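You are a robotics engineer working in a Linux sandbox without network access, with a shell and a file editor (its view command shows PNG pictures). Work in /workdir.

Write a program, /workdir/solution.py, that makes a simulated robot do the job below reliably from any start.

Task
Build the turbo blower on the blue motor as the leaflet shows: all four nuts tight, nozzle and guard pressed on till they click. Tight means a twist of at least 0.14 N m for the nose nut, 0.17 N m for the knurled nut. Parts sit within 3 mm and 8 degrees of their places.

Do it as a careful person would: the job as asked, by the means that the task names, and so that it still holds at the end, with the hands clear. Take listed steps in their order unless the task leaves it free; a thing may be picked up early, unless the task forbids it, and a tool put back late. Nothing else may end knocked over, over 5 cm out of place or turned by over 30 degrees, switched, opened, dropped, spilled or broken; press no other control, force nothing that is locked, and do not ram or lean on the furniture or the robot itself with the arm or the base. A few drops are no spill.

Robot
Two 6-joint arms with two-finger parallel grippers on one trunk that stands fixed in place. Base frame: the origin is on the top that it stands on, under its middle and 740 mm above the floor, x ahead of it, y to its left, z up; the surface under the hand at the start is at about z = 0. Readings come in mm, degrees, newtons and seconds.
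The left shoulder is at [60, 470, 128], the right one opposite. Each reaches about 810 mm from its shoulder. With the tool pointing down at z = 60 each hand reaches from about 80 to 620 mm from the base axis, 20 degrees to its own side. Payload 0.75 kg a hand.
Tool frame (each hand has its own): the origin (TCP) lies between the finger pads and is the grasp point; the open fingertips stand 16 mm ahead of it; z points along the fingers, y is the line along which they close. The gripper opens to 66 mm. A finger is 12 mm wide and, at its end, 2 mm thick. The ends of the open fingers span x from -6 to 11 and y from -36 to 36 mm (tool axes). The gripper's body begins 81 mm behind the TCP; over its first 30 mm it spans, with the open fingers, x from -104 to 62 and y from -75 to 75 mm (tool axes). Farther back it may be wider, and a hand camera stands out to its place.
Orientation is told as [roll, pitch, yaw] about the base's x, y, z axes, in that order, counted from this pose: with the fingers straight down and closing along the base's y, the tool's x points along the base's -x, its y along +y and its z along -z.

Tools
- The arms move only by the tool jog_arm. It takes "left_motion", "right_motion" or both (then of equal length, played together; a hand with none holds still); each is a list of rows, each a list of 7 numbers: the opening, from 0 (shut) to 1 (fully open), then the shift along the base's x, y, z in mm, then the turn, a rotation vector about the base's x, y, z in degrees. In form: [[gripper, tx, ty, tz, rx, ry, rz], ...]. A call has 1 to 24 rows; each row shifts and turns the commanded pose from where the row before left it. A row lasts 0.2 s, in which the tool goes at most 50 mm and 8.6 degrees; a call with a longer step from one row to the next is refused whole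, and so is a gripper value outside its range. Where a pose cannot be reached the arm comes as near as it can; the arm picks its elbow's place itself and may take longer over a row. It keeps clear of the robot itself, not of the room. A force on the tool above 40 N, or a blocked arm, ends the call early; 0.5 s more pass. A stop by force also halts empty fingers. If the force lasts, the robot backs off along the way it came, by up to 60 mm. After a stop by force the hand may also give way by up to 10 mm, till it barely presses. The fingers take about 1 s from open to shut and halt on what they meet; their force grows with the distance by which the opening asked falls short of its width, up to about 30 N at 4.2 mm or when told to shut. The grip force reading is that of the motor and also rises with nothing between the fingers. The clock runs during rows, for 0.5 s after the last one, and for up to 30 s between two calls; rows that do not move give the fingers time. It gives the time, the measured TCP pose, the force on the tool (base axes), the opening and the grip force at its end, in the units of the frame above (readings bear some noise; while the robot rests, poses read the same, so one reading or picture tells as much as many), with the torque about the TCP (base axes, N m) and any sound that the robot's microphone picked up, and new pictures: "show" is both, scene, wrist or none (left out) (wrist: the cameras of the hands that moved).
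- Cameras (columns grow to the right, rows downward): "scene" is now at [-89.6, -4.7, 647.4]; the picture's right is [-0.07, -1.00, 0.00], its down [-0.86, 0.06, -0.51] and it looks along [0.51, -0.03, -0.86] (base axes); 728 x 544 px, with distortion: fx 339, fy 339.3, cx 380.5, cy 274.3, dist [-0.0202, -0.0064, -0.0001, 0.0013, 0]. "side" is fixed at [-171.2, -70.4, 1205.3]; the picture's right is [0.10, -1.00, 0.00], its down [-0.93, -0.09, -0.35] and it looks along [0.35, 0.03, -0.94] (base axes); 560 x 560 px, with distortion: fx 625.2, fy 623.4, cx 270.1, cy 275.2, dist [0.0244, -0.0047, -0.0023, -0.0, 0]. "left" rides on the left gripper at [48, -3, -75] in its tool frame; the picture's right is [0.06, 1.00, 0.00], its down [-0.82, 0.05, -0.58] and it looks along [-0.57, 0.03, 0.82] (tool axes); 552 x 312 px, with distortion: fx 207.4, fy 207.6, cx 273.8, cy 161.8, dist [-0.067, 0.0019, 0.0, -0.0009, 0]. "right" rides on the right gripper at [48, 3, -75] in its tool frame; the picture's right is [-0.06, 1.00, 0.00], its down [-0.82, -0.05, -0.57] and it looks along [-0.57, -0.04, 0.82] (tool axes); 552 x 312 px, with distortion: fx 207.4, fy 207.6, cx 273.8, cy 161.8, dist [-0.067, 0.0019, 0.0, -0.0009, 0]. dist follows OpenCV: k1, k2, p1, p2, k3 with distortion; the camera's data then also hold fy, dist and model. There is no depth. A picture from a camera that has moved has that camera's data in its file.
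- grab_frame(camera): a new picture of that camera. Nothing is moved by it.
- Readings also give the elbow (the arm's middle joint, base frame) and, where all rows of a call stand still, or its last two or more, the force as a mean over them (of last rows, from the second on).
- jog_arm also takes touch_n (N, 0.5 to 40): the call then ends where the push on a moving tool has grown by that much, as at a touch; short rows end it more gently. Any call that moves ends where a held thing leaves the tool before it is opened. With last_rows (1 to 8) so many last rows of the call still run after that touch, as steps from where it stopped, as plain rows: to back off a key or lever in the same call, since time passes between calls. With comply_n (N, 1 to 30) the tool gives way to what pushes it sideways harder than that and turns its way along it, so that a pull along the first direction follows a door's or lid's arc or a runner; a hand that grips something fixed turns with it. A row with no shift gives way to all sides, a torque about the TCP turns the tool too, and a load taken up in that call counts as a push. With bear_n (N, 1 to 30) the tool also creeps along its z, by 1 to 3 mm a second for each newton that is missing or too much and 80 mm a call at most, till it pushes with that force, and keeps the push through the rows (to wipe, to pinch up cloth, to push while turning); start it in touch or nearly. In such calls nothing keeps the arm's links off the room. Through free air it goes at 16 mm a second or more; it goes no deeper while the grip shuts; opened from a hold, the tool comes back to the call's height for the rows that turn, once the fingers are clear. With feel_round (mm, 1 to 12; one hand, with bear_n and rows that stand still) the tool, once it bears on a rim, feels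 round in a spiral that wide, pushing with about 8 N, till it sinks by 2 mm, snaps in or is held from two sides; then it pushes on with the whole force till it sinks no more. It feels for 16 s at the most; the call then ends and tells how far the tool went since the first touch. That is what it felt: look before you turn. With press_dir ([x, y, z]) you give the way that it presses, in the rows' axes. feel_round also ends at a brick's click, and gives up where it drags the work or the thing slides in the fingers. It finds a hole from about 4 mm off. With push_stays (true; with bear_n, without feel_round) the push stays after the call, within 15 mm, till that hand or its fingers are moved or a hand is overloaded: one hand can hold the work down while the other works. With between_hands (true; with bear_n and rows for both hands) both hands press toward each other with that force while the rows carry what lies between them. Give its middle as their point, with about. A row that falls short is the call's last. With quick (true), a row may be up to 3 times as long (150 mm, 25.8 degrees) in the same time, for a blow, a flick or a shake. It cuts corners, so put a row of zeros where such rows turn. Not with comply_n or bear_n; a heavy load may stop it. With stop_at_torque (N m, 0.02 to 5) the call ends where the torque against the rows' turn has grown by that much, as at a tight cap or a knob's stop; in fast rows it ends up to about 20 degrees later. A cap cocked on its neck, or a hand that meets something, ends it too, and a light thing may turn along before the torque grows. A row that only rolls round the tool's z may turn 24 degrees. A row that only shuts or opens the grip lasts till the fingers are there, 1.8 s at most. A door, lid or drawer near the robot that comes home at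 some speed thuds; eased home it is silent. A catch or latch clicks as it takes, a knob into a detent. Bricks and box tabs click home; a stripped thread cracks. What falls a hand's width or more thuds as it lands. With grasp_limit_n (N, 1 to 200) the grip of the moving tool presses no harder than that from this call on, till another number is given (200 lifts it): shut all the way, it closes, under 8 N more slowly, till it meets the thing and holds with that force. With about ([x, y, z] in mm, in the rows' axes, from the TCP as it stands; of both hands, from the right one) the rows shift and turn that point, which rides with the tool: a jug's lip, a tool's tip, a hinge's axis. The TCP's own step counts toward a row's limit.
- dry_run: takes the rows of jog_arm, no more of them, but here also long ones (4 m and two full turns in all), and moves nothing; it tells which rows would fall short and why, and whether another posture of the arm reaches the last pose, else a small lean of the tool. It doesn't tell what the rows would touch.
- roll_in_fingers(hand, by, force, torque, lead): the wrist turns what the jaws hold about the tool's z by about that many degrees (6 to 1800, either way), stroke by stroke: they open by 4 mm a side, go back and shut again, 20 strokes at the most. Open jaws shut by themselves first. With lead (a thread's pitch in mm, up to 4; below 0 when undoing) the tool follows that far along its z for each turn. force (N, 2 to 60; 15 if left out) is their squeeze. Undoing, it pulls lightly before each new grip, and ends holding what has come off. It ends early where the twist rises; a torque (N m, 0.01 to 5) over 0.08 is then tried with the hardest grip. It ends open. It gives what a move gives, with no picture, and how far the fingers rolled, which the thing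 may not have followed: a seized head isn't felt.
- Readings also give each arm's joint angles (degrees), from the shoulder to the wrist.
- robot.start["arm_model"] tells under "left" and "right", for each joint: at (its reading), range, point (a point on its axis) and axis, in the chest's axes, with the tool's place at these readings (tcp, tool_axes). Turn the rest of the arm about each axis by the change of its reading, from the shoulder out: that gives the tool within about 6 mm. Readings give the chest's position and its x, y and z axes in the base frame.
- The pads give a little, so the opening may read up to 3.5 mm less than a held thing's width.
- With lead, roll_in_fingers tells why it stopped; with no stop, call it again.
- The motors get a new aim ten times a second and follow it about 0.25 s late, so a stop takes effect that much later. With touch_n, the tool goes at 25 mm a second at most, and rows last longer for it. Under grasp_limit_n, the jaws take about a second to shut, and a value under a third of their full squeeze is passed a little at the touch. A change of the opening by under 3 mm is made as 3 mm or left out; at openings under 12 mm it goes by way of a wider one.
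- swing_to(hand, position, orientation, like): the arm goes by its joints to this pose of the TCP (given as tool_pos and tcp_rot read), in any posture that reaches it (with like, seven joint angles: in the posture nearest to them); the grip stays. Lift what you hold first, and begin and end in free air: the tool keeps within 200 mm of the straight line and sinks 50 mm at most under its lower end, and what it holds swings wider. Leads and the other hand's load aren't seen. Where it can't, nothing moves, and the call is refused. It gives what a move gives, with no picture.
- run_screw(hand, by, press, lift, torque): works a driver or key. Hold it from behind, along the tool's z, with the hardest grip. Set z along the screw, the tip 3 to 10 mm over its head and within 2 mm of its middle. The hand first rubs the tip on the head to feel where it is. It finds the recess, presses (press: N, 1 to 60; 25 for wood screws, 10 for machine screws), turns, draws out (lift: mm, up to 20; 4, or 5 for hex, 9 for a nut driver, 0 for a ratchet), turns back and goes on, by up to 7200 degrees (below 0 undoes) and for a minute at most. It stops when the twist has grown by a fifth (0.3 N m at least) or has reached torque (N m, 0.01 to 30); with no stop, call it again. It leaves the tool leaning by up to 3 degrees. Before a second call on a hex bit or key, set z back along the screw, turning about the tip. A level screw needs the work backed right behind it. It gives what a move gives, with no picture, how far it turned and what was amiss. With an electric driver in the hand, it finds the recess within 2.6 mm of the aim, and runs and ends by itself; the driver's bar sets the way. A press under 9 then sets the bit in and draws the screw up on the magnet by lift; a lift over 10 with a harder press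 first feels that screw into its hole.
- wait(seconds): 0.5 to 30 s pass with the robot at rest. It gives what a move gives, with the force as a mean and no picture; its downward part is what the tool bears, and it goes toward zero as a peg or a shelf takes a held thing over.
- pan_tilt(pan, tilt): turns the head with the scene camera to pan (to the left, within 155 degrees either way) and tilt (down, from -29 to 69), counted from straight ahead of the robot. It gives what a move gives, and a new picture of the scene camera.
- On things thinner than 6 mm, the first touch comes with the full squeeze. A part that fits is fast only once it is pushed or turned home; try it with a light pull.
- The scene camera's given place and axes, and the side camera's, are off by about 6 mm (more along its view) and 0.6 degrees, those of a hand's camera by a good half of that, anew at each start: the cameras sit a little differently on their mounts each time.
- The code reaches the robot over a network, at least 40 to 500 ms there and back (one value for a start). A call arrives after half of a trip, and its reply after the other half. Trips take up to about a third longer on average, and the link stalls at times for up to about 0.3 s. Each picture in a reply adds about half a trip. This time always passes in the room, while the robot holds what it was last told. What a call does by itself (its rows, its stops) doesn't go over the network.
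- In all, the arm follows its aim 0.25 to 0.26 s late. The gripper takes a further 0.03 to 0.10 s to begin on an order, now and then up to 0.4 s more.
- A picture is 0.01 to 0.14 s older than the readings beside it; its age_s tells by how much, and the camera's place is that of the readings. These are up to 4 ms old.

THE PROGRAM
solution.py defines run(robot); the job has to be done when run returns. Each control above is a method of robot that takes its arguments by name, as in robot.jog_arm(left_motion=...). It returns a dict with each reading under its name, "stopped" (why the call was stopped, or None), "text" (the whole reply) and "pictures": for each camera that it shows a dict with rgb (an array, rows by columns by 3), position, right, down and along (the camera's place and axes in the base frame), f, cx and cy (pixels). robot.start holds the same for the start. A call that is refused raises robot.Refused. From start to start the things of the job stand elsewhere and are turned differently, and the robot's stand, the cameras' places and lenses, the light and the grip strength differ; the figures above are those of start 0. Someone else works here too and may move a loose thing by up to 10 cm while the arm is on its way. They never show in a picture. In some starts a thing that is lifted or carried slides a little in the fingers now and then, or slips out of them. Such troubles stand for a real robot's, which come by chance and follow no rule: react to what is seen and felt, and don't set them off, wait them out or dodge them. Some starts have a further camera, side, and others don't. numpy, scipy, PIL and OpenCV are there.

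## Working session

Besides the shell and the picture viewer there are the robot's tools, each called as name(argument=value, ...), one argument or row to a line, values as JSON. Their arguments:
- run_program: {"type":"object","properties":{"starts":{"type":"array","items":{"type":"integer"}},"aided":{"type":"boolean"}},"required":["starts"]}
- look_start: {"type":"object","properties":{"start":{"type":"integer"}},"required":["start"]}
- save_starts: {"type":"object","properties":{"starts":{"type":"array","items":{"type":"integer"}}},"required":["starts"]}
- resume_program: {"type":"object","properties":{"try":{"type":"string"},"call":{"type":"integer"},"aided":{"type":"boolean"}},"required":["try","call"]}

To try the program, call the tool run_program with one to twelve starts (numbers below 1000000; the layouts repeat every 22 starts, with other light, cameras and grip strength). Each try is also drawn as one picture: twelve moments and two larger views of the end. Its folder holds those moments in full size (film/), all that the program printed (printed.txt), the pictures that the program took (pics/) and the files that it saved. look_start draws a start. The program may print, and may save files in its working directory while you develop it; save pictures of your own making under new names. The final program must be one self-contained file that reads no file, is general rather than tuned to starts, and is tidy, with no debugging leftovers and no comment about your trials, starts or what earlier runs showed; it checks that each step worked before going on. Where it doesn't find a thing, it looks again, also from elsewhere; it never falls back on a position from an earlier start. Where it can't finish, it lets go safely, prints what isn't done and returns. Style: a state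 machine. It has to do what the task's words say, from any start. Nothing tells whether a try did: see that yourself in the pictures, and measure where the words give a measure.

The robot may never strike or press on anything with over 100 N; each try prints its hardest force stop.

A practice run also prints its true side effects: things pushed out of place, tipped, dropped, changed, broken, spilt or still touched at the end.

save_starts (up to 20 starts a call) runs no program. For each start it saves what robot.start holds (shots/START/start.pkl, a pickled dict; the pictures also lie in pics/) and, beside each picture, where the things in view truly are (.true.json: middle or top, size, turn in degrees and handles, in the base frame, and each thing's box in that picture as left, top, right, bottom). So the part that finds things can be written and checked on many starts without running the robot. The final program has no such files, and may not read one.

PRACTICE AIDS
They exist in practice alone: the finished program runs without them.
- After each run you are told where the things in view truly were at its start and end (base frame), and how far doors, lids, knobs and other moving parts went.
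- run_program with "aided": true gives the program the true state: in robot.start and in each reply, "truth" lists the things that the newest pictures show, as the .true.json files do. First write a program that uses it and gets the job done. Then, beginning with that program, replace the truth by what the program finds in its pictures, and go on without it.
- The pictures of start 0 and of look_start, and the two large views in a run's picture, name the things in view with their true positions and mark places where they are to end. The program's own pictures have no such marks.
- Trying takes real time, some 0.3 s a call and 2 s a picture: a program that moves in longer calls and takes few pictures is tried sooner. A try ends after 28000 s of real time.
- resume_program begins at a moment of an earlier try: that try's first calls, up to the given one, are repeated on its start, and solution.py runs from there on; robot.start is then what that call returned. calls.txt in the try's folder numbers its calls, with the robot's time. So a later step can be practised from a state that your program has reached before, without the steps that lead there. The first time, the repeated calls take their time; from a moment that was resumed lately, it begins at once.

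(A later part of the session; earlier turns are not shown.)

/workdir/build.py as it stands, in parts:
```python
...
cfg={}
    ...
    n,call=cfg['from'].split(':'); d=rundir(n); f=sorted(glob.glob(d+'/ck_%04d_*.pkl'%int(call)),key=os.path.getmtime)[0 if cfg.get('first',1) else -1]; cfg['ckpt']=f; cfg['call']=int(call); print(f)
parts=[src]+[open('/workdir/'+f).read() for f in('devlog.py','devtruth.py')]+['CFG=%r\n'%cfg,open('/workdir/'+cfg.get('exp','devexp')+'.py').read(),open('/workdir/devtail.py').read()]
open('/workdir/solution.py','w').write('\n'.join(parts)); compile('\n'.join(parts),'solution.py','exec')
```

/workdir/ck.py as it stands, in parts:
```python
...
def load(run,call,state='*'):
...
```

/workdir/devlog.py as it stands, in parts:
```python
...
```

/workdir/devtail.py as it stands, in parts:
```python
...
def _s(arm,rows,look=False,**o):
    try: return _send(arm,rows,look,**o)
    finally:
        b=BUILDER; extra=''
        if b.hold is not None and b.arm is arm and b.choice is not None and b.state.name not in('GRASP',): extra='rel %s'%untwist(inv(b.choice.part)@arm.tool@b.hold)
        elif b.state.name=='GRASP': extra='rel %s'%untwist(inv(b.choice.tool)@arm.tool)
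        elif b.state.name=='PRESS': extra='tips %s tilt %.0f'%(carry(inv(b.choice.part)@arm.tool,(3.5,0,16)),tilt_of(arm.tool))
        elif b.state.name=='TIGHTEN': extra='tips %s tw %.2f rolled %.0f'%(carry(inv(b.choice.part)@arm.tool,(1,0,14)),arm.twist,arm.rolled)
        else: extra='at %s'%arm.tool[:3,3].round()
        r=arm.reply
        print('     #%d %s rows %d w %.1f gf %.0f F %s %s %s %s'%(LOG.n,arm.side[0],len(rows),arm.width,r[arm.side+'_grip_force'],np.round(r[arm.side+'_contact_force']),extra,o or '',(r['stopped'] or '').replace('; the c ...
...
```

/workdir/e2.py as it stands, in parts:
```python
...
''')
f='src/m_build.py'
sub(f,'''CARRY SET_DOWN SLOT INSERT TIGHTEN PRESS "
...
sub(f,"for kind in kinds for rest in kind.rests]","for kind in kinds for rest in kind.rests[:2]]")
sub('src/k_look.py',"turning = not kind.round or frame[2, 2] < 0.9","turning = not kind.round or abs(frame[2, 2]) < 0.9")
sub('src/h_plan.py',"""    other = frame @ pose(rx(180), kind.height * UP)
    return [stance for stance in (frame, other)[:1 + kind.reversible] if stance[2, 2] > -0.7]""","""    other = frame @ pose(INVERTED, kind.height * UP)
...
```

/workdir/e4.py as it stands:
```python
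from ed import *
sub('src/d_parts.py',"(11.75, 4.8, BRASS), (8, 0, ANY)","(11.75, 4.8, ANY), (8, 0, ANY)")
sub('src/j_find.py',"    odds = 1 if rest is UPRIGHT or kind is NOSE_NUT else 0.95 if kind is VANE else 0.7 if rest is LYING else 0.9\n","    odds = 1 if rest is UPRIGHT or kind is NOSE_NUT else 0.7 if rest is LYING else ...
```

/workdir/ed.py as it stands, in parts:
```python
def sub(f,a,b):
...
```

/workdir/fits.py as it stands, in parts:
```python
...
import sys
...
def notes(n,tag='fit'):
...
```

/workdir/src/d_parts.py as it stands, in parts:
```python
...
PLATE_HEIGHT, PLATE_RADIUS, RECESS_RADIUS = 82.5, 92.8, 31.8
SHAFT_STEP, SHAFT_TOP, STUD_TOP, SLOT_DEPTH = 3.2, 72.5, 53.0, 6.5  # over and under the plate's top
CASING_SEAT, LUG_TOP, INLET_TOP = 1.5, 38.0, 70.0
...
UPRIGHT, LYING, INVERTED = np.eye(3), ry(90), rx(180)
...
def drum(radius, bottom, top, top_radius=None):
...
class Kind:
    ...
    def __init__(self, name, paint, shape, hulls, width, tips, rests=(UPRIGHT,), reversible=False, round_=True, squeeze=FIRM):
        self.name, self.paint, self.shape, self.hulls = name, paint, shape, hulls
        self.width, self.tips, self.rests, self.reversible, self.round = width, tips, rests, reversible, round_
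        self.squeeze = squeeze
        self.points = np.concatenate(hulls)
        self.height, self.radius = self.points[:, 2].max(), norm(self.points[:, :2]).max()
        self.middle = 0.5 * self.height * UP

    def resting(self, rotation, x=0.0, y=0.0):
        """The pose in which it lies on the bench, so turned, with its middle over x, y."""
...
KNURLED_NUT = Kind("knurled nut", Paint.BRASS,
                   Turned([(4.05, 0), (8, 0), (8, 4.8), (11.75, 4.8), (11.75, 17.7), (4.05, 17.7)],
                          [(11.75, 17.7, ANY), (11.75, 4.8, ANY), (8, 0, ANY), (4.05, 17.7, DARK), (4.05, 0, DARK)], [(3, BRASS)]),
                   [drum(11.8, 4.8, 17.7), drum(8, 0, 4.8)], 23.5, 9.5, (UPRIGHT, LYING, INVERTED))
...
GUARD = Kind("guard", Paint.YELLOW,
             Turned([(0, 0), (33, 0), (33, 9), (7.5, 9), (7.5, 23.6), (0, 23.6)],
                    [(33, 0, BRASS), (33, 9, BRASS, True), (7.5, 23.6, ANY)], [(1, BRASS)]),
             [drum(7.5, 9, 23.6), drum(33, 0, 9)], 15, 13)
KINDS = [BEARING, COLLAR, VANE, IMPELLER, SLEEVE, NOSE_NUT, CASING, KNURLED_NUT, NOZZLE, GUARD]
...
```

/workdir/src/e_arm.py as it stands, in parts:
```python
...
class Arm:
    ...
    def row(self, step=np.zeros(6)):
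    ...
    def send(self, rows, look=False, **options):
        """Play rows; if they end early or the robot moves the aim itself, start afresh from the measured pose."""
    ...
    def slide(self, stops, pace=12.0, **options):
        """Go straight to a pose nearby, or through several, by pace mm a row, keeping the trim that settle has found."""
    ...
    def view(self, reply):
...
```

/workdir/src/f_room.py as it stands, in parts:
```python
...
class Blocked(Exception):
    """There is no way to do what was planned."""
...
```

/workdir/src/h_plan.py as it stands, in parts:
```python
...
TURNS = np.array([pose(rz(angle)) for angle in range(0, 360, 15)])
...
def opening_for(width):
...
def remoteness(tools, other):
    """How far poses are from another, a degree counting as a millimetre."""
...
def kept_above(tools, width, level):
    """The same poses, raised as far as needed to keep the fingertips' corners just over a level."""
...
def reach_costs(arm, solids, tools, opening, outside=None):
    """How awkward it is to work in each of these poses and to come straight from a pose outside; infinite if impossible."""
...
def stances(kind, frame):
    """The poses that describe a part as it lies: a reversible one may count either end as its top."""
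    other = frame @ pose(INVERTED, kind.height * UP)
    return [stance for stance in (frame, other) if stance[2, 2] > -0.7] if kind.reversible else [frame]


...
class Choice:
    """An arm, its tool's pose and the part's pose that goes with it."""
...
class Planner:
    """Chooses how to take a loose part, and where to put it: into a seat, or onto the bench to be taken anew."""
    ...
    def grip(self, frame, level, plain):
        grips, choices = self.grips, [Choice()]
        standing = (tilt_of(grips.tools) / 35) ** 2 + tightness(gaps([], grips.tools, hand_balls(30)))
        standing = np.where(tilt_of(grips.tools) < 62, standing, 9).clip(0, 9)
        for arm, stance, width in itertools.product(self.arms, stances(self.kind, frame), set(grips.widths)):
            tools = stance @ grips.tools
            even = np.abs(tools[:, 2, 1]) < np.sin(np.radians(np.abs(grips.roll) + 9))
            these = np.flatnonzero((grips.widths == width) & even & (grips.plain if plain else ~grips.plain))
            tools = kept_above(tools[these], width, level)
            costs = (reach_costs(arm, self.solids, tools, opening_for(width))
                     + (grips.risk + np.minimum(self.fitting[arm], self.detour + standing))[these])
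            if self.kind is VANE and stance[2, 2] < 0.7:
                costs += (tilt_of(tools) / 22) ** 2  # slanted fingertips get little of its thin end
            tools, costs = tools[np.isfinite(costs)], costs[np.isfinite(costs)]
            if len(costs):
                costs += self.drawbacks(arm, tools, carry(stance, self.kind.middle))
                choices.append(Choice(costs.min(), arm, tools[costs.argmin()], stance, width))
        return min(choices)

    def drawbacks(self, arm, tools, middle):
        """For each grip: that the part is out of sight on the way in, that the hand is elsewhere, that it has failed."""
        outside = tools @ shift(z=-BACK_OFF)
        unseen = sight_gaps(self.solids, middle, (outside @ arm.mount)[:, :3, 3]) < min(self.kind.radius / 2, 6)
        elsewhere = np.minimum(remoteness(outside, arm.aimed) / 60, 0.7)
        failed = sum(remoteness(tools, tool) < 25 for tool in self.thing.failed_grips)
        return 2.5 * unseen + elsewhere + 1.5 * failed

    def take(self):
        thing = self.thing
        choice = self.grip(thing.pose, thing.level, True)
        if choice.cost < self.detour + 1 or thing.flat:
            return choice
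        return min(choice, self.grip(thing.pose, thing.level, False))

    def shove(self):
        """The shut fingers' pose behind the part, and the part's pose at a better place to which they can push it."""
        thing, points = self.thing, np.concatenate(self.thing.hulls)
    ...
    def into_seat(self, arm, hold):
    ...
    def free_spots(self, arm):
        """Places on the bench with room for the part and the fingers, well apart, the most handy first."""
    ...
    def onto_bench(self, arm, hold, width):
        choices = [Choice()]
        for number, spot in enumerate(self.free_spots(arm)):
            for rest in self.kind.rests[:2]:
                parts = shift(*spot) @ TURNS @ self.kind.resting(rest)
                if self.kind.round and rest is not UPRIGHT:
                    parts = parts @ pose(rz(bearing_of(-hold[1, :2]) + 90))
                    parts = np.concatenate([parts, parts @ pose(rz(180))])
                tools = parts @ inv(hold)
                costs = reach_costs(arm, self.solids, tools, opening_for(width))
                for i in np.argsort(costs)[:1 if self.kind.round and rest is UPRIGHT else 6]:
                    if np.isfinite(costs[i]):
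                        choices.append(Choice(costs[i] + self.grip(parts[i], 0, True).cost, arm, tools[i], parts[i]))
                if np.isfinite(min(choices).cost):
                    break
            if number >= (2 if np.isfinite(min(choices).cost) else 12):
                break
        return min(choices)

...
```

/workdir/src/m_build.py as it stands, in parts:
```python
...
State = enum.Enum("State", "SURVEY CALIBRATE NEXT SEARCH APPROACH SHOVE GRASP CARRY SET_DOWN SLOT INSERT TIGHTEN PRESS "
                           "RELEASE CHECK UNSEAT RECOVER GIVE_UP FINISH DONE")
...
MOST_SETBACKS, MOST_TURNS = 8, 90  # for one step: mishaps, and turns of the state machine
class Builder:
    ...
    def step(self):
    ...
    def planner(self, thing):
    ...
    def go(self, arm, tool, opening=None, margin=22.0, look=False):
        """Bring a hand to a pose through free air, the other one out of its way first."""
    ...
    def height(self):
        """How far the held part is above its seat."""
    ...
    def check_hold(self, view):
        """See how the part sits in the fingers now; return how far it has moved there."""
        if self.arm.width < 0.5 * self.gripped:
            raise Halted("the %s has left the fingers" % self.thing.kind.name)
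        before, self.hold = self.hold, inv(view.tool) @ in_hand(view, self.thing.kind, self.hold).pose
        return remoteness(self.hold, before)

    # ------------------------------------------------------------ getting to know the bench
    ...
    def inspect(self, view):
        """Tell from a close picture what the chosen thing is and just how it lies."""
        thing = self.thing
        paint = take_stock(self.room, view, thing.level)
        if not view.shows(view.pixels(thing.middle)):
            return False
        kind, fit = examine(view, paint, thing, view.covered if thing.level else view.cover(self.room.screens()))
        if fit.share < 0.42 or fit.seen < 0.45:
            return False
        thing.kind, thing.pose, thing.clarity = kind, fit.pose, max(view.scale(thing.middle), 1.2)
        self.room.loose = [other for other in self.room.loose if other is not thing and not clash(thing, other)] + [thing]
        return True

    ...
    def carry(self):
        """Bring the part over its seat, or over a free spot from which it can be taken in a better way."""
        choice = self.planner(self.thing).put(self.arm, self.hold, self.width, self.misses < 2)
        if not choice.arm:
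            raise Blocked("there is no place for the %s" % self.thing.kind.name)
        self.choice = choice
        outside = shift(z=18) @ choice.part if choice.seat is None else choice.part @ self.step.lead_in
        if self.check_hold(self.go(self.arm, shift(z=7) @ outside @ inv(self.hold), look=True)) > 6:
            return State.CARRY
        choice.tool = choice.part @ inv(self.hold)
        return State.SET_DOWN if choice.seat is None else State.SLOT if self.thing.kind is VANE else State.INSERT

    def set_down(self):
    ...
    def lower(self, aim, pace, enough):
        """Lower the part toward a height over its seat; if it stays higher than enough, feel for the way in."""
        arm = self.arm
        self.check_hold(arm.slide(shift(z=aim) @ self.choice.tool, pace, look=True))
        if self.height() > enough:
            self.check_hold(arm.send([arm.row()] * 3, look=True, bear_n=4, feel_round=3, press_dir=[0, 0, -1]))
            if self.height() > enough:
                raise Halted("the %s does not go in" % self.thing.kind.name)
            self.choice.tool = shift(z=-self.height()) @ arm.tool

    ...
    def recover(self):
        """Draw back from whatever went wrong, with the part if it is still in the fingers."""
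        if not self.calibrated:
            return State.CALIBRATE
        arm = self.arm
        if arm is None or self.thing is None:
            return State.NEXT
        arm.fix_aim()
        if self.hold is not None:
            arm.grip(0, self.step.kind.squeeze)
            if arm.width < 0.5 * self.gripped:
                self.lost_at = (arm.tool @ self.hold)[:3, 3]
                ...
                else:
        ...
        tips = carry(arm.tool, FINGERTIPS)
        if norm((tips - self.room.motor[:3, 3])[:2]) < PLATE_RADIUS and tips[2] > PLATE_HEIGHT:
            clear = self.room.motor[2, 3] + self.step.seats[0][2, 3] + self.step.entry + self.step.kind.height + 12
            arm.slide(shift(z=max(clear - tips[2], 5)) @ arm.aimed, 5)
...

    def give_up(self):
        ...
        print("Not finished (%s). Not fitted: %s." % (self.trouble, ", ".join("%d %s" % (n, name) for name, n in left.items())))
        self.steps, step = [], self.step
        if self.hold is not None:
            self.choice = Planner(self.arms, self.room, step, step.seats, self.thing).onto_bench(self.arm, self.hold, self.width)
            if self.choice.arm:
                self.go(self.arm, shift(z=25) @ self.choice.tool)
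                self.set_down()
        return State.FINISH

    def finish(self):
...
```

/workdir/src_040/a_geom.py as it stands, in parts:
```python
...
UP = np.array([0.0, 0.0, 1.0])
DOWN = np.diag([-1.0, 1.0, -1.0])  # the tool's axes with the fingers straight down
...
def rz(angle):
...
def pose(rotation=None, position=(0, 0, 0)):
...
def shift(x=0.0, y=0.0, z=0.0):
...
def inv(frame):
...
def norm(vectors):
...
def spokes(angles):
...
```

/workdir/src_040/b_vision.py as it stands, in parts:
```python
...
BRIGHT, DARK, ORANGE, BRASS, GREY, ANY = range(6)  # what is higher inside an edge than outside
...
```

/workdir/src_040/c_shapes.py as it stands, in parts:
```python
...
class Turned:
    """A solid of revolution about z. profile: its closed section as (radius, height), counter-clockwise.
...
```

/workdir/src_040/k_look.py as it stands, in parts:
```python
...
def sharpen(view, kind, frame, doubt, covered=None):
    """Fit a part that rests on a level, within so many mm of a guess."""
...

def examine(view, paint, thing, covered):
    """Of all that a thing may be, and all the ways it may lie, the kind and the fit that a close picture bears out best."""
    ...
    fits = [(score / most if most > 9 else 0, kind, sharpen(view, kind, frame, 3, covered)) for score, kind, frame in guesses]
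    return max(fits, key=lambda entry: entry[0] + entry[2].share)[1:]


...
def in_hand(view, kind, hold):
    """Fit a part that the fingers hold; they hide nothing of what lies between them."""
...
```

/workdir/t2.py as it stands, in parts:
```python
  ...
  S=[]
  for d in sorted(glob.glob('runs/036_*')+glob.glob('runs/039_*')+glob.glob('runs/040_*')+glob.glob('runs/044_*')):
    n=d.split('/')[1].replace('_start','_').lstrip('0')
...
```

```bash
cd /workdir && cat > p1.py <<'E'
from ed import *
sub('src/d_parts.py','''        self.middle = 0.5 * self.height * UP
''','''        self.middle, self.flip = 0.5 * self.height * UP, pose(INVERTED, self.height * UP)
''')
sub('src/h_plan.py','''    other = frame @ pose(INVERTED, kind.height * UP)
    return [stance for stance in (frame, other) if stance[2, 2] > -0.7] if kind.reversible else [frame]''',
'''    return [stance for stance in (frame, frame @ kind.flip) if stance[2, 2] > -0.7] if kind.reversible else [frame]''')
sub('src/h_plan.py','''                    parts = np.concatenate([parts, parts @ pose(rz(180))])
                tools = parts @ inv(hold)
''','''                    parts = np.concatenate([parts, parts @ pose(rz(180))])
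                elif rest is not UPRIGHT:
                    parts = np.concatenate([parts, parts @ self.kind.flip])
                tools = parts @ inv(hold)
''')
sub('src/h_plan.py','''                break
        return min(choices)

    def put(self, arm, hold, width, trusted):
        choice = self.into_seat(arm, hold) if trusted else Choice()
        if choice.cost > self.detour + 0.5:
            aside = self.onto_bench(arm, hold, width)
            aside.cost += 2 + 2 * self.thing.moves
            choice = min(choice, aside)
        return choice''','''                break
        return min(choices)

    def anyhow(self, arm, hold, width):
        """With the hand straight down, let a part that sits badly in it come to rest on the bench as it may."""
        for spot in self.free_spots(arm):
            tools = kept_above(shift(*spot) @ TURNS @ self.kind.resting(DOWN @ hold[:3, :3]) @ inv(hold), width, 1)
            costs = reach_costs(arm, self.solids, tools, opening_for(width))
            if np.isfinite(costs).any():
                return Choice(costs.min(), arm, tools[costs.argmin()], tools[costs.argmin()] @ hold)
        raise Blocked("there is no place for the %s" % self.kind.name)

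    def put(self, arm, hold, width, seating):
        choice = self.into_seat(arm, hold) if seating else Choice()
        if choice.cost > self.detour + 0.5:
            aside = self.onto_bench(arm, hold, width)
            aside.cost += 2 + 2 * self.thing.moves
            choice = min(choice, aside)
        return choice if choice.arm else self.anyhow(arm, hold, width)''')
sub('src/m_build.py','''        choice = self.planner(self.thing).put(self.arm, self.hold, self.width, self.misses < 2)
        if not choice.arm:
            raise Blocked("there is no place for the %s" % self.thing.kind.name)
        self.choice = choice
''','''        choice = self.choice = self.planner(self.thing).put(self.arm, self.hold, self.width, self.misses < 2)
''')
sub('src/m_build.py','''        self.steps, step = [], self.step
        if self.hold is not None:
            self.choice = Planner(self.arms, self.room, step, step.seats, self.thing).onto_bench(self.arm, self.hold, self.width)
            if self.choice.arm:
                self.go(self.arm, shift(z=25) @ self.choice.tool)
                self.set_down()
        return State.FINISH
''','''        self.turns = MOST_TURNS
        if self.thing is not None:
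            self.recover()
        if self.hold is not None:
            self.choice = self.planner(self.thing).put(self.arm, self.hold, self.width, False)
            self.go(self.arm, shift(z=25) @ self.choice.tool)
            self.set_down()
        return State.FINISH
''')
sub('src/m_build.py','''        before, self.hold = self.hold, inv(view.tool) @ in_hand(view, self.thing.kind, self.hold).pose
        return remoteness(self.hold, before)
''','''        before = self.hold
        if view:
            self.hold = inv(view.tool) @ in_hand(view, self.thing.kind, before).pose
        return remoteness(self.hold, before)
''')
sub('src/m_build.py','''        arm = self.arm
        self.check_hold(arm.slide(shift(z=aim) @ self.choice.tool, pace, look=True))
        if self.height() > enough:
            self.check_hold(arm.send([arm.row()] * 3, look=True, bear_n=4''','''        arm, in_sight = self.arm, self.choice.seat[2, 3] + aim > -RECESS_DEPTH
        self.check_hold(arm.slide(shift(z=aim) @ self.choice.tool, pace, look=in_sight))
        if self.height() > enough:
            self.check_hold(arm.send([arm.row()] * 3, look=in_sight, bear_n=4''')
sub('src/d_parts.py','''SHAFT_STEP, SHAFT_TOP, STUD_TOP, SLOT_DEPTH = 3.2, 72.5, 53.0, 6.5  # over''','''SHAFT_STEP, SHAFT_TOP, STUD_TOP, SLOT_DEPTH, RECESS_DEPTH = 3.2, 72.5, 53.0, 6.5, 22.0  # over''')
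sub('src/m_build.py','''        if norm((tips - self.room.motor[:3, 3])[:2]) < PLATE_RADIUS and tips[2] > PLATE_HEIGHT:
''','''        if norm((tips - self.room.motor[:3, 3])[:2]) < (PLATE_RADIUS if tips[2] > PLATE_HEIGHT else RECESS_RADIUS):
''')
sub('src/k_look.py','''def examine(''','''def mottling(view, frame):
    """How uneven the light is on the upper end of a standing knurled nut: its head is flat, its foot has shiny rings."""
    ring = (spokes(range(0, 360, 10)) * np.linspace(5.6, 10, 6)[:, None, None]).reshape(-1, 3)
    pixels = view.pixels(carry(frame, ring + KNURLED_NUT.height * UP))
    light = np.log(cv2.remap(view.colour[..., 1], np.float32([pixels]), None, cv2.INTER_LINEAR)[0] + 0.03)
    x, y, _ = ring.T
    sheen = np.stack([x ** 0, x, y, x * x, x * y, y * y], 1)
    return np.percentile(np.abs(light - sheen @ np.linalg.lstsq(sheen, light, rcond=None)[0]), 80)


def examine(''')
sub('src/k_look.py','''    return max(fits, key=lambda entry: entry[0] + entry[2].share)[1:]
''','''    _, kind, fit = max(fits, key=lambda entry: entry[0] + entry[2].share)
    if kind is KNURLED_NUT and abs(fit.pose[2, 2]) > 0.9:
        upright, inverted = sorted((fit, sharpen(view, kind, fit.pose @ kind.flip, 2, covered)), key=lambda fit: -fit.pose[2, 2])
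        fit = inverted if inverted.share + 1.5 * mottling(view, upright.pose) > upright.share + 0.02 else upright
    return kind, fit
''')
sub('devtail.py','''b.choice is not None and b.state''','''b.choice is not None and b.choice.part is not None and b.state''')
E
python p1.py && python build.py && cat > t3.py <<'E'
from fits import *
import pickle
S=pickle.load(open('nuts.pkl','rb'))
K=KNURLED_NUT; R={}
for n,c,fn,inv_,v,P in S:
    if fn!='examine': continue
    up=P if P[2,2]>0 else P@K.flip
    u=sharpen(v,K,up,2,v.covered); i=sharpen(v,K,up@K.flip,2,v.covered)
    R.setdefault(bool(inv_),[]).append(round(float(i.share-u.share+1.5*mottling(v,u.pose)),2))
print(sorted(R[False])[-6:],R[True])
E
python t3.py; python tr.py 44_31 all 715 765 | cut -c1-170 | grep -v '^ #.*rows' ; python tr.py 44_40 all 695 712 | cut -c1-230
```

```text
[-0.16, -0.16, -0.16, -0.15, -0.14, -0.13] [0.45, 0.55, 0.37, 0.14]
#715 RELEASE nozzle left 2 cpu 85
#716 CHECK nozzle left 2 cpu 85
 on_motor nozzle share 0.92 n 202 seen 0.81 [0.9 0.7 -0.5 -0.3 0.3 -0.] near 0.92 far 0.91 [0.9 0.8 -0.6 -0.3 0.3 -0.] at [318. 52.6 160.7]
#717 NEXT guard left 1 cpu 85
#718 APPROACH guard left 1 cpu 86
 examine guard share 0.36 n 54 seen 0.94 [-0.8 1.8 -1.5 0. 0. -0.] at [221.3 -227.4 10.3]
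 examine guard share 0.39 n 61 seen 1.00 [0.6 -1.1 -2.5 0.3 -0.1 -0.] at [223.4 -229. 9.3]
#721 NEXT guard left 1 cpu 87
 stock pics/771_scene.png +guard[217 -225]
#722 SEARCH guard left 1 cpu 88
!! the guard is not to be found
#747 RECOVER guard left 1 cpu 99
#748 NEXT guard left 1 cpu 99
#749 APPROACH guard left 1 cpu 99
 examine guard share 0.55 n 79 seen 0.90 [-0.4 -0. 2.2 0.1 -0.3 0.] at [221.9 -229.1 14.]
#750 GRASP guard left 1 cpu 99
 sharpen guard share 0.72 n 91 seen 0.80 [0.3 0.1 -0.6 -0.1 0.1 0.] at [222.2 -229. 13.3]
 in_hand guard share 0.85 n 96 seen 0.72 [0.2 -0.3 -0.5 -0.8 0.7 0.] near 0.85 far 0.86 [0.2 -0.3 -0.6 -1. 0.8 0.1] at [223.1 -229.7 68.6]
#755 CARRY guard left 1 cpu 99
 in_hand guard share 0.87 n 99 seen 0.73 [0.1 0.1 -0.5 0. -0.8 0.1] near 0.87 far 0.90 [0.2 0.1 -0.8 0.3 -1.9 -0.] at [149.9 -0.9 36.2]
#757 SET_DOWN guard left 1 cpu 100
#762 APPROACH guard left 1 cpu 100
 #695 l rows 5 w 66.1 gf 0 F [2. -4. 5.] rel [0. 0.1 0.9 0.1 -0. -0.]
 #696 l rows 3 w 58.1 gf 33 F [-1. -1. 6.] rel [0. 0.1 1.2 0.1 -0. -0.]
 #697 l rows 2 w 58.1 gf 32 F [0. 0. -8.] rel [-0. 0.2 -3.4 -0.4 -0. 0.]
 #698 l rows 8 w 58.1 gf 33 F [-0. 0. -9.] rel [0.1 0.3 -54.1 -0.3 0.1 0.2]
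 in_hand nozzle share 0.70 n 192 seen 1.00 [-0.3 -0.1 0.5 0. -0. -0.] near 0.70 far 0.71 [-0.3 -0.1 0.5 0. 0. -0.] at [148.8 0.3 73.3] TRUE c[143. 2. 73.] z[55. 91.] yaw -84 tilt 1
#698 CARRY nozzle left 2 cpu 77
 #699 l rows 17 w 58.1 gf 33 F [12. -21. 7.] rel [0.7 0.7 19.4 0.4 0.2 0.]
 in_hand nozzle share 0.80 n 218 seen 1.00 [0.1 -0. -0. 0.3 -0.1 0.] near 0.80 far 0.79 [0.1 -0. -0. 0.3 -0.1 0.] at [326.2 50.9 180.4] TRUE c[320. 50. 182.] z[164. 200.] yaw -129 tilt 1
#699 INSERT nozzle left 2 cpu 77
 #700 l rows 3 w 58.1 gf 34 F [14. -22. 7.] rel [0.5 1.2 12.8 0.7 0.2 0.1]
 #701 l rows 2 w 58.1 gf 32 F [10. -13. 2.] rel [-0.2 -0.1 12.9 0.2 -0. 0.1]
 #702 l rows 9 w 58.1 gf 33 F [12. -16. 10.] rel [-0.9 -1. 9.4 -1. -0.7 -0.1]
 in_hand nozzle share 0.78 n 212 seen 1.00 [-0.4 0. -0. -0. 0.9 0.] near 0.78 far 0.78 [-0.5 0. 0. -0. 0.9 -0.] at [323.7 49.6 170.5] TRUE c[318. 49. 172.] z[154. 190.] yaw -129 tilt 1
 #703 l rows 3 w 58.1 gf 32 F [-6. 10. -7.] rel [2. -1.2 7.1 -2.9 -1.6 -1.4] {'bear_n': 4, 'feel_round': 3, 'press_dir': [0, 0, -1]} stopped in row 3 (left hand): it sank and bears again, or is held from two sides [1.9, 1.0, -2.4]
 in_hand nozzle share 0.49 n 131 seen 1.00 [-3.2 -0.2 0.8 -0.3 4.6 0.2] near 0.49 far 0.73 [-4.6 -0.3 1.9 -0.6 9.2 0.2] at [324.4 49.7 168.9] TRUE c[318. 50. 171.] z[148. 193.] yaw -131 tilt 8
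!! the nozzle does not go in
#703 RECOVER nozzle left 2 cpu 78
 #705 l rows 3 w 58.1 gf 32 F [2. -3. 1.] rel [-1.1 -1.5 8.1 -3.2 3. -1.4]
 #706 l rows 7 w 58.1 gf 33 F [-11. 16. -8.] rel [-1.3 -1. 33.7 -3.1 3. -1.4]
#706 CARRY nozzle left 2 cpu 78
 #707 l rows 5 w 58.1 gf 33 F [2. -2. 5.] rel [-0.7 0. 20.5 0.1 -0.1 0.2]
 in_hand nozzle share 0.69 n 184 seen 1.00 [-1.1 -0.2 0.7 -0.5 3.9 0.4] near 0.69 far 0.74 [-1.4 -0.2 0.9 -0.5 4.6 0.3] at [324.4 50. 182.4] TRUE c[318. 50. 184.] z[163. 204.] yaw -129 tilt 4
#707 INSERT nozzle left 2 cpu 78
 #708 l rows 3 w 58.1 gf 33 F [10. -20. 6.] rel [-1.2 0.3 13.9 -0.1 0.3 0.]
 #709 l rows 2 w 58.1 gf 32 F [3. -7. -1.] rel [-0.4 0.6 13.9 -0.2 0.2 0.]
 #710 l rows 2 w 58.1 gf 32 F [-2. 3. -7.] rel [-0.1 0.7 14.5 -0.2 0.2 -0.]
 #711 l rows 9 w 58.1 gf 33 F [9. -16. 5.] rel [1.9 -0.1 1.9 -0.6 -0.2 -0.1]
 in_hand nozzle share 0.66 n 175 seen 1.00 [-0.4 0.1 0.2 0. 1. -0.1] near 0.66 far 0.69 [-0.6 0.1 0.3 0.1 1.1 -0.1] at [326.8 50.3 163.4] TRUE c[321. 50. 164.] z[147. 182.] yaw -130 tilt 1
 #712 l rows 2 w 58.1 gf 33 F [10. -18. 6.] rel [1.3 0.2 1.7 -0.7 0.6 -0.1]
 in_hand nozzle share 0.75 n 198 seen 1.00 [-0. -0. 0. -0.1 0.1 0.1] near 0.75 far 0.74 [-0. -0. 0. -0.1 0.1 0.1] at [326.4 50.7 162.7] TRUE c[320. 50. 164.] z[146. 182.] yaw -130 tilt 1
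#712 RELEASE nozzle left 2 cpu 78
```

```bash
cd /workdir && python showfit.py 44_31 examine,guard 715 750 1.5; grep -h "examine" runs/04[04]_*/trace.txt | awk '{k=$2; for(i=1;i<=NF;i++) if($i=="share") print k,$(i+1)}' | sort -k1,1 -k2,2n | awk '{a[$1]=a[$1]" "$2; n[$1]++} END{for(k in a) print k,n[k],substr(a[k],1,60)}'
```

```text
spacer 25  0.29 0.29 0.79 0.82 0.82 0.82 0.83 0.83 0.83 0.84 0.86 0.86
guard 34  0.36 0.38 0.39 0.41 0.45 0.50 0.54 0.55 0.64 0.68 0.75 0.76
diffuser 219  0.11 0.21 0.52 0.52 0.55 0.57 0.58 0.58 0.59 0.59 0.60 0.60
thrust 27  0.00 0.02 0.64 0.66 0.66 0.66 0.73 0.74 0.75 0.75 0.75 0.76
foil 27  0.00 0.47 0.57 0.60 0.63 0.64 0.64 0.67 0.68 0.69 0.69 0.70
scroll 26  0.86 0.86 0.87 0.87 0.87 0.87 0.88 0.88 0.89 0.89 0.89 0.89
nose 49  0.53 0.62 0.75 0.76 0.78 0.80 0.83 0.85 0.88 0.88 0.89 0.90
knurled 80  0.02 0.64 0.75 0.77 0.80 0.81 0.82 0.84 0.85 0.85 0.86 0.86
nozzle 26  0.79 0.79 0.79 0.80 0.82 0.83 0.83 0.85 0.88 0.89 0.90 0.90
impeller 25  0.14 0.14 0.74 0.76 0.79 0.81 0.82 0.83 0.84 0.84 0.85 0.86
```

View /workdir/v/a.png

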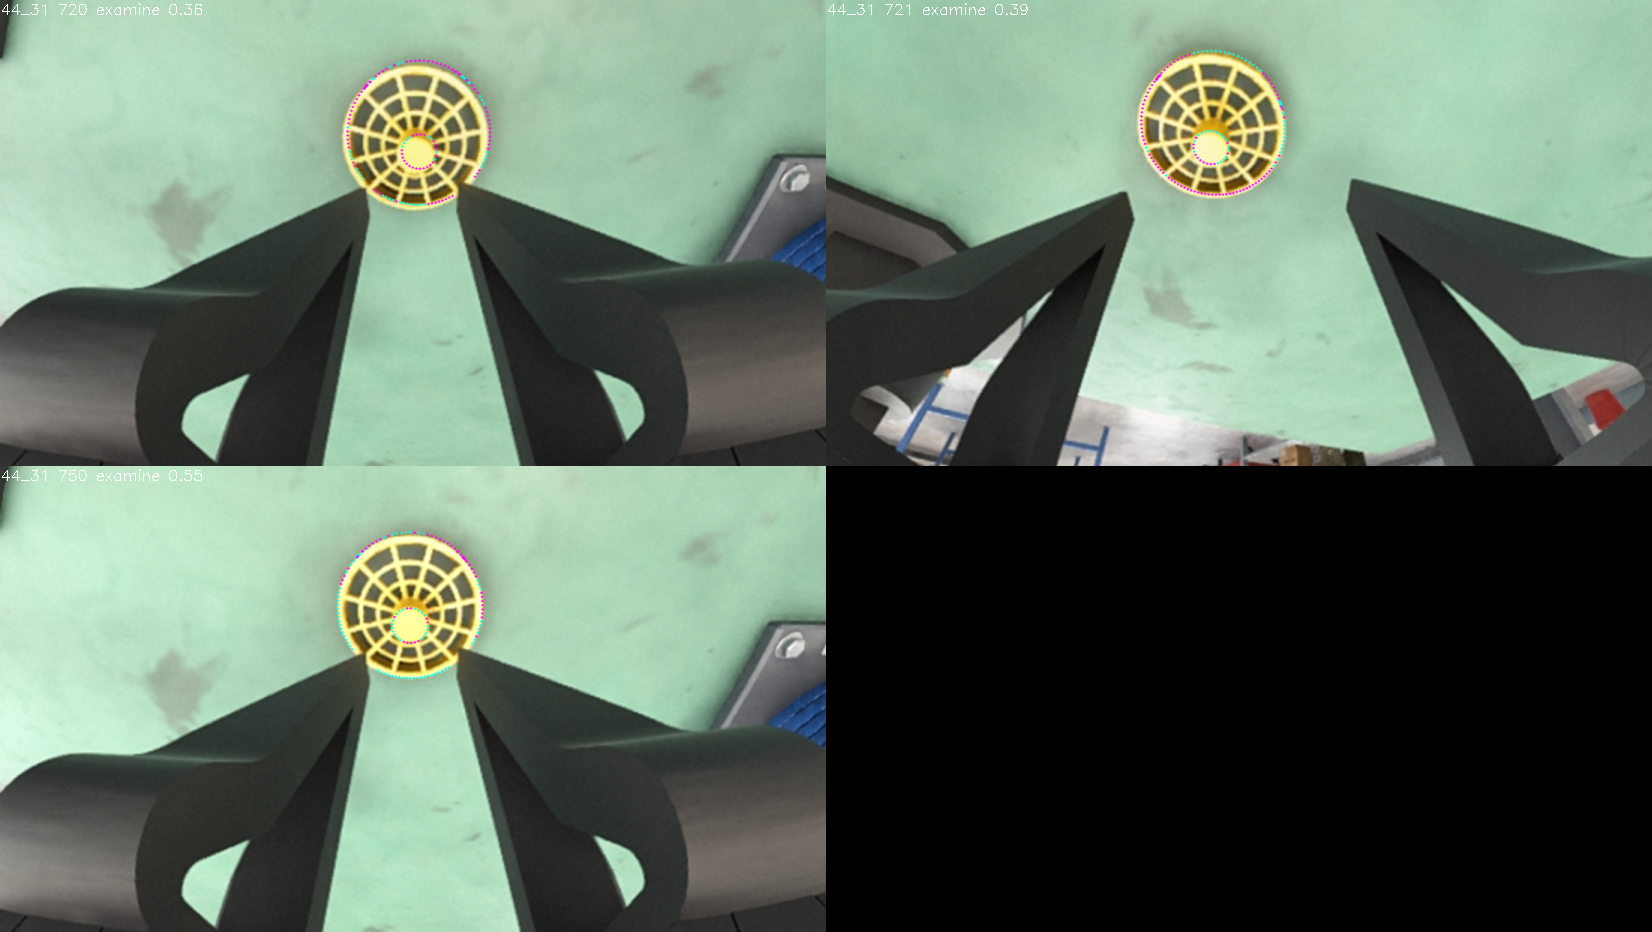

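```bash
cd /workdir && cat src/b_vision.py | sed -n 1,217p
```

```text
# ---------------------------------------------------------------- pictures and edge fitting

BRIGHT, DARK, ORANGE, BRASS, GREY, ANY = range(6)  # what is higher inside an edge than outside
CUE_STEP = np.array([0.10, 0.10, 0.025, 0.018, 0.012, 0.0])  # the least step of each cue that counts


def cues(colour):
    r, g, b = colour[..., 0], colour[..., 1], colour[..., 2]
    total = r + g + b + 0.12
    light = np.log(np.maximum(total, 0.05))
    return np.stack([light, -light, (r - g) / total, (0.5 * (r + g) - b) / total, (r - g) / total, 0 * r], -1)


def sample(image, pixels):
    flat = np.clip(pixels.reshape(-1, 2), -9, 9999).astype(np.float32)
    count = len(flat)
    flat = np.concatenate([flat, np.zeros((-count % 256 or 256, 2), np.float32)]).reshape(-1, 256, 2)
    values = cv2.remap(image, flat, None, cv2.INTER_CUBIC, borderMode=cv2.BORDER_REPLICATE)
    return values.reshape(-1, *image.shape[2:])[:count].reshape(*pixels.shape[:-1], *image.shape[2:])


class Paint(enum.IntEnum):
    BENCH, HIDDEN, SILVER, BLACK, RED, ORANGE, BRASS, YELLOW = range(8)


def paints(colour):
    """Each pixel's paint, told by how its hue and brightness differ from those of the green bench."""
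    colour = cv2.GaussianBlur(colour, (0, 0), 0.6)
    r, g, b = np.moveaxis(colour, -1, 0)
    green = (g > 1.12 * r) & (g > 1.02 * b) & (g > 0.2)
    bench = np.median(colour[green], 0) if green.sum() > 400 else np.array([0.47, 0.61, 0.53])
    r, light, b = np.moveaxis(np.log((colour + 0.03) / (bench + 0.03)), -1, 0)
    strength, hue = np.hypot(r - light, b - light), np.degrees(np.arctan2(b - light, r - light))
    bright = light > 0.25
    even = cv2.morphologyEx(light, cv2.MORPH_GRADIENT, np.ones((9, 9))) < 0.2
    rules = {Paint.RED: (strength > 0.45) & (hue > -8) & (hue < 14),
             Paint.ORANGE: (strength > 0.42) & (hue < 0) & (hue > np.where(light < -0.6, -54, -36)) & ~bright,
             Paint.YELLOW: (strength > 0.65) & (hue < -55) & (hue > -110) & (light > -0.5),
             Paint.BRASS: (strength > np.where(bright, 0.2, 0.26)) & (hue < np.where(bright, -8, -24)) & (hue > -110),
             Paint.BENCH: (strength < np.select([(hue < -24) | (hue > 100), even], [0.27, 0.22], 0.15)) & (light > -0.85),
             Paint.SILVER: light > -0.2}
    return np.select(list(rules.values()), list(rules), Paint.BLACK).astype(np.uint8)


class View:
    """A picture with its lens, the camera's pose in the base frame and a mask of covered pixels."""

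    def __init__(self, picture):
        self.colour = picture["rgb"].astype(np.float32) / 255
        self.focal = np.array([picture["f"], picture.get("fy", picture["f"])], float)
        self.centre = np.array([picture["cx"], picture["cy"]], float)
        self.dist = np.array(picture.get("dist", np.zeros(5)), float)
        u, _, vt = np.linalg.svd(np.array([picture["right"], picture["down"], picture["along"]], float).T)
        self.pose = pose(u @ vt, picture["position"])
        self.covered = np.zeros(self.colour.shape[:2], np.uint8)

    def lens(self, points):
        depth = np.maximum(points[..., 2], 1e-3)
        x, y = np.clip(points[..., 0] / depth, -6, 6), np.clip(points[..., 1] / depth, -6, 6)
        k1, k2, p1, p2, k3 = self.dist
        r = np.minimum(x * x + y * y, 4.3)
        gain = 1 + r * (k1 + r * (k2 + r * k3))
        bent = np.stack([x * gain + 2 * p1 * x * y + p2 * (r + 2 * x * x),
                         y * gain + 2 * p2 * x * y + p1 * (r + 2 * y * y)], -1)
        return self.centre + self.focal * bent

    def pixels(self, points):
        return self.lens(carry(inv(self.pose), points))

    def scale(self, points):
        """Pixels a millimetre at these points."""
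        return self.focal[0] / np.maximum((points - self.pose[:3, 3]) @ self.pose[:3, 2], 1)

    def rays(self, pixels):
        matrix = np.array([[self.focal[0], 0, self.centre[0]], [0, self.focal[1], self.centre[1]], [0, 0, 1]])
        flat = cv2.undistortPoints(np.asarray(pixels, float).reshape(-1, 1, 2), matrix, self.dist)[:, 0]
        return unit(np.c_[flat, np.ones(len(flat))]) @ self.pose[:3, :3].T

    def on_level(self, pixels, height):
        rays = self.rays(pixels)
        return self.pose[:3, 3] + rays * ((height - self.pose[2, 3]) / np.minimum(rays[:, 2], -1e-3))[:, None]

    def shows(self, pixels, covered=None):
        covered = self.covered if covered is None else covered
        rows, columns = covered.shape
        u, v = np.rint(pixels[..., 0]).astype(int), np.rint(pixels[..., 1]).astype(int)
        inside = (u >= 2) & (u < columns - 2) & (v >= 2) & (v < rows - 2)
        return inside & (covered[np.clip(v, 0, rows - 1), np.clip(u, 0, columns - 1)] == 0)

    def cover(self, hulls, margin=2, onto=None):
        """The mask with the outlines of these convex point sets (base frame) added."""
        mask = (self.covered if onto is None else onto).copy()
        for points in hulls:
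            local = carry(inv(self.pose), points)
            local = local[local[:, 2] > 5]
            if len(local) > 2:
                outline = cv2.convexHull(np.rint(self.lens(local)).astype(np.int32))
                cv2.fillConvexPoly(mask, outline, 1)
                if margin:
                    cv2.polylines(mask, [outline], True, 1, 2 * margin + 1)
        return mask


class Edges:
    """Points on a thing's visible edges, with the way along each edge, the way out of it and its cue."""

    def __init__(self, points, along, out, cue):
        self.points = np.reshape(points, (-1, 3))
        self.along = np.broadcast_to(along, self.points.shape)
        self.out = np.broadcast_to(out, self.points.shape)
        self.cue = np.broadcast_to(cue, len(self.points)).astype(int)

    def __getitem__(self, keep):
        return Edges(self.points[keep], self.along[keep], self.out[keep], self.cue[keep])

    def moved(self, frame):
        return Edges(carry(frame, self.points), self.along @ frame[:3, :3].T, self.out @ frame[:3, :3].T, self.cue)

    @staticmethod
    def join(parts):
        return Edges(*(np.concatenate([getattr(p, name) for p in parts]) for name in ("points", "along", "out", "cue")))

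    @staticmethod
    def circle(radius, height, cue, step=2.0):
        out = spokes(np.linspace(0, 360, int(np.clip(2 * np.pi * radius / step, 14, 110)), endpoint=False))
        return Edges(radius * out + height * UP, np.cross(UP, out), out, cue)

    @staticmethod
    def line(a, b, out, cue, step=2.0):
        a, b = np.asarray(a, float), np.asarray(b, float)
        count = max(1, int(round(norm(b - a) / step)) - 1)
        return Edges(a + np.outer(np.arange(1, count + 1) / (count + 1), b - a), unit(b - a), out, cue)

    def in_picture(self, view, to_camera):
        """Pixels of the points and the unit normals there, pointing out."""
        at = view.lens(carry(to_camera, self.points))
        along = unit(view.lens(carry(to_camera, self.points + 0.1 * self.along)) - at)
        normal = np.stack([along[:, 1], -along[:, 0]], -1)
        outward = view.lens(carry(to_camera, self.points + 0.1 * self.out)) - at
        return at, normal * np.where((outward * normal).sum(1) < 0, -1, 1)[:, None]


def find_steps(view, at, normal, cue, reach):
    """Along each normal, the offset of the best colour step that has the right cue, and whether there is one."""
    offsets = np.arange(-reach - 1.5, reach + 1.51, 0.5)
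    colours = sample(view.colour, at[:, None] + normal[:, None] * offsets[:, None])
    rows = np.arange(len(at))
    level = cues(colours)[rows, :, cue]
    size = norm(colours[:, 4:] - colours[:, :-4])
    offsets = offsets[2:-2]
    fits = (level[:, :-4] - level[:, 4:] >= CUE_STEP[cue][:, None])[:, 1:-1]
    peak = fits & (size[:, 1:-1] >= size[:, :-2]) & (size[:, 1:-1] >= size[:, 2:]) & (size[:, 1:-1] > 0.04)
    worth = peak * np.sqrt(size[:, 1:-1]) * np.exp(-0.5 * (offsets[1:-1] / reach) ** 2)
    best = worth.argmax(1) + 1
    before, top, after = size[rows, best - 1], size[rows, best], size[rows, best + 1]
    between = np.clip(0.5 * (before - after) / np.minimum(before - 2 * top + after, -1e-6), -1, 1)
    return offsets[best] + 0.5 * between, peak.any(1)


class Fit:
    """A shape's pose in the base frame as one picture has it, and how well its edges were met."""

    def __init__(self, frame, share=0.0, count=0, seen=0.0, information=None):
        self.pose, self.share, self.count, self.seen, self.information = frame, share, count, seen, information


def spread_about(axes, frame, deviations):
    """Deviations along and about some axes (a pose), as a spread for a shape that has this pose."""
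    relative = inv(frame) @ axes
    rotation, lever = relative[:3, :3], np.radians(np.cross(relative[:3, 3], relative[:3, :3].T).T)
    return np.block([[rotation, lever], [0 * rotation, rotation]]) * deviations


def fit_shape(view, shape, guess, spread, reaches=(4, 3, 2, 1.5), covered=None, start=None):
    """Move a shape from a guess onto its edges. spread: how far it may be off along and about its own axes."""
    spread = np.asarray(spread, float)
    spread = np.diag(spread) if spread.ndim == 1 else spread
    prior = inv(view.pose) @ guess
    x = np.zeros(spread.shape[1])
    if start is not None:
        x = np.linalg.lstsq(spread, untwist(inv(guess) @ start), rcond=None)[0]
    for reach in reaches:
        to_camera = prior @ twist(spread @ x)
        edges = shape.edges(inv(to_camera)[:3, 3])
        at, normal = edges.in_picture(view, to_camera)
        visible = view.shows(at, covered)
        if visible.sum() < 6:
            return Fit(guess)
        edges, at, normal = edges[visible], at[visible], normal[visible]
        offset, found = find_steps(view, at, normal, edges.cue, reach)
        slope = np.array([((view.lens(carry(prior @ twist(spread @ (x + 1e-3 * e)), edges.points)) - at)
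                           * normal).sum(1) for e in np.eye(len(x))]).T / 1e-3
        step = np.zeros(len(x))
        for width in np.linspace(reach, 0.3 * reach, 4):
            weight = found / (1 + ((offset - slope @ step) / width) ** 2) ** 2 / 0.6 ** 2
            information = slope.T @ (slope * weight[:, None])
            step = np.linalg.solve(information + np.eye(len(x)), slope.T @ (weight * offset) - x)
        x += step
    met = found & (np.abs(offset - slope @ step) < 0.8)
    return Fit(guess @ twist(spread @ x), met.mean(), met.sum(), visible.mean(), information)


def edge_scores(view, edges, frames, covered=None):
    """For each of many poses of the same edges, how much of them the picture shows (-1 to 1)."""
    local = inv(view.pose) @ frames
    points = np.stack([edges.points, edges.points + 0.1 * edges.along, edges.points + 0.1 * edges.out])
    at, ahead, outside = view.lens(np.einsum("fij,knj->kfni", local[:, :3, :3], points) + local[:, None, :3, 3])
    along = unit(ahead - at)
    normal = np.stack([along[..., 1], -along[..., 0]], -1)
    normal *= np.where(((outside - at) * normal).sum(-1) < 0, -1.4, 1.4)[..., None]
    pick = np.broadcast_to(edges.cue[None, :, None], (*at.shape[:2], 1))
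    step = np.take_along_axis(cues(sample(view.colour, at - normal)) - cues(sample(view.colour, at + normal)), pick, 2)
    value = np.clip(step[..., 0] / (4 * CUE_STEP[edges.cue] + 1e-6), -1, 1)
    visible = view.shows(at, covered) & (edges.cue != ANY)
    return (value * visible).sum(1) / np.maximum(visible.sum(1), 0.4 * len(edges.points))
```

```bash
cd /workdir && cat > t3.py <<'E'
from fits import *
import pickle,glob,os
if not os.path.exists('guards.pkl'):
  S=[]
  for d in sorted(glob.glob('runs/036_*')+glob.glob('runs/040_*')+glob.glob('runs/044_*')):
    n=d.split('/')[1].replace('_start','_').lstrip('0')
    S+=[(n,k['n'],k['fn'],k['v'],k['ref'],k['pose']) for k in notes(n) if k['kind']=='guard' and k['fn'] in('examine','sharpen')]
  pickle.dump(S,open('guards.pkl','wb'))
S=pickle.load(open('guards.pkl','rb'))
def trial(R,h,cue,knob=ANY,bottom=True,H=23.6):
    GUARD.shape=Turned([(0,0),(R,0),(R,h),(7.5,h),(7.5,H),(0,H)],([(R,0,cue)] if bottom else [])+[(R,h,cue,True),(7.5,H,knob)],[(1,cue)])
    sh=[];dz=[]
    for n,c,fn,v,ref,P in S:
        g=P.copy(); g[2,3]=0; f=sharpen(v,GUARD,g,3,v.covered); sh.append(f.share); dz.append(f.pose[2,3])
    print(R,h,cue,knob,bottom,H,np.percentile(sh,(0,5,10,50)).round(2),np.percentile(dz,(0,50,100)).round(1))
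trial(33,9,BRASS);trial(33.5,9,BRASS);trial(33,9,ORANGE);trial(33,9,GREY);trial(33,10,BRASS);trial(33,9,BRASS,BRIGHT);trial(33,9,ANY,BRIGHT);trial(33,8,BRASS);trial(32.5,9,BRASS)
E
python t3.py
```

```text
33 9 3 5 True 23.6 [0.29 0.4  0.54 0.79] [-3.4  1.5  3.6]
33.5 9 3 5 True 23.6 [0.38 0.6  0.66 0.8 ] [-2.8 -0.1  2.1]
33 9 2 5 True 23.6 [0.23 0.33 0.39 0.75] [-2.3  1.4  3.5]
33 9 4 5 True 23.6 [0.44 0.65 0.69 0.82] [-2.2  1.5  3.7]
33 10 3 5 True 23.6 [0.37 0.54 0.64 0.79] [-3.8  0.8  2.8]
33 9 3 0 True 23.6 [0.28 0.35 0.5  0.77] [-3.3  1.5  3.7]
33 9 5 0 True 23.6 [0.3  0.58 0.67 0.81] [-3.1  1.6  3.7]
33 8 3 5 True 23.6 [0.32 0.41 0.44 0.78] [-2.8  2.   4.5]
32.5 9 3 5 True 23.6 [0.36 0.38 0.45 0.75] [-3.7  2.6  5.5]
```

```bash
cd /workdir && sed -i '$d' t3.py && echo "trial(33.5,9,GREY);trial(33.5,10,GREY);trial(33.3,9.5,GREY);trial(33.8,9,GREY);trial(33.5,9,GREY,H=24.5);trial(33.5,9,GREY,H=22.6)" >> t3.py && python t3.py
```

```text
33.5 9 4 5 True 23.6 [0.63 0.68 0.71 0.81] [-2.8 -0.   1.8]
33.5 10 4 5 True 23.6 [0.64 0.69 0.7  0.81] [-3.9 -1.   0.9]
33.3 9.5 4 5 True 23.6 [0.66 0.67 0.7  0.82] [-2.5  0.1  2.1]
33.8 9 4 5 True 23.6 [0.64 0.68 0.7  0.81] [-4.  -1.1  0.7]
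33.5 9 4 5 True 24.5 [0.65 0.7  0.72 0.8 ] [-2.8 -0.1  1.8]
33.5 9 4 5 True 22.6 [0.65 0.68 0.7  0.82] [-3.  -0.1  1.8]
```

```bash
cd /workdir && cat > p1.py <<'E'
from ed import *
sub('src/d_parts.py','''             Turned([(0, 0), (33, 0), (33, 9), (7.5, 9), (7.5, 23.6), (0, 23.6)],
                    [(33, 0, BRASS), (33, 9, BRASS, True), (7.5, 23.6, ANY)], [(1, BRASS)]),
             [drum(7.5, 9, 23.6), drum(33, 0, 9)], 15, 13)''','''             Turned([(0, 0), (33.4, 0), (33.4, 9), (7.5, 9), (7.5, 23.6), (0, 23.6)],
                    [(33.4, 0, BRASS), (33.4, 9, BRASS, True), (7.5, 23.6, ANY)], [(1, BRASS)]),
             [drum(7.5, 9, 23.6), drum(33.4, 0, 9)], 15, 13)''')
sub('src/m_build.py','''        if fit.share < 0.42 or fit.seen < 0.45:
            return False''','''        if fit.share < (0.3 if kind is GUARD else 0.42) or fit.seen < 0.45:  # nothing else is yellow
            return False''')
E
python p1.py; ls runs/044_start33 | grep ck_00[34]; cat devexp.py | head -30; cat devtruth.py | head -50
```

```text
ck_0035_NEXT.pkl
ck_0036_APPROACH.pkl
ck_0037_GRASP.pkl
ck_0042_CARRY.pkl
ck_0043_INSERT.pkl
class Dev(Builder):
    def stop(s): return len(s.steps)<=CFG.get('until',-1) or s.state.name in CFG.get('stop','').split(',')
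TRUE_NAMES={'foil bearing':BEARING,'thrust collar':COLLAR,'small impeller':IMPELLER,'spacer sleeve':SLEEVE,'diffuser vane':VANE,'scroll casing':CASING,'nose nut':NOSE_NUT,'knurled nut':KNURLED_NUT,'inlet nozzle':NOZZLE,'inlet guard':GUARD}
def true_thing(t):
    k=TRUE_NAMES[t['name']]; x,y,z=t['centre']; yaw=t['yaw']
    if k is CASING: x,y=t['handles'][0][:2]; yaw+=90
    if t['tilt']>45 and t['tilt']<135: R=rz(yaw)@k.rests[-1]
    else: R=rz(yaw)
    T=k.resting(R,x,y); T[2,3]+=t['foot_top_z'][0] if t['foot_top_z'][0]>3 or t['foot_top_z'][0]<-3 else 0
    return Thing(k,T,3)
```

```bash
cd /workdir && python build.py from=44_33:43 until=16
```

```text
/workdir/runs/044_start33/ck_0043_INSERT.pkl
```

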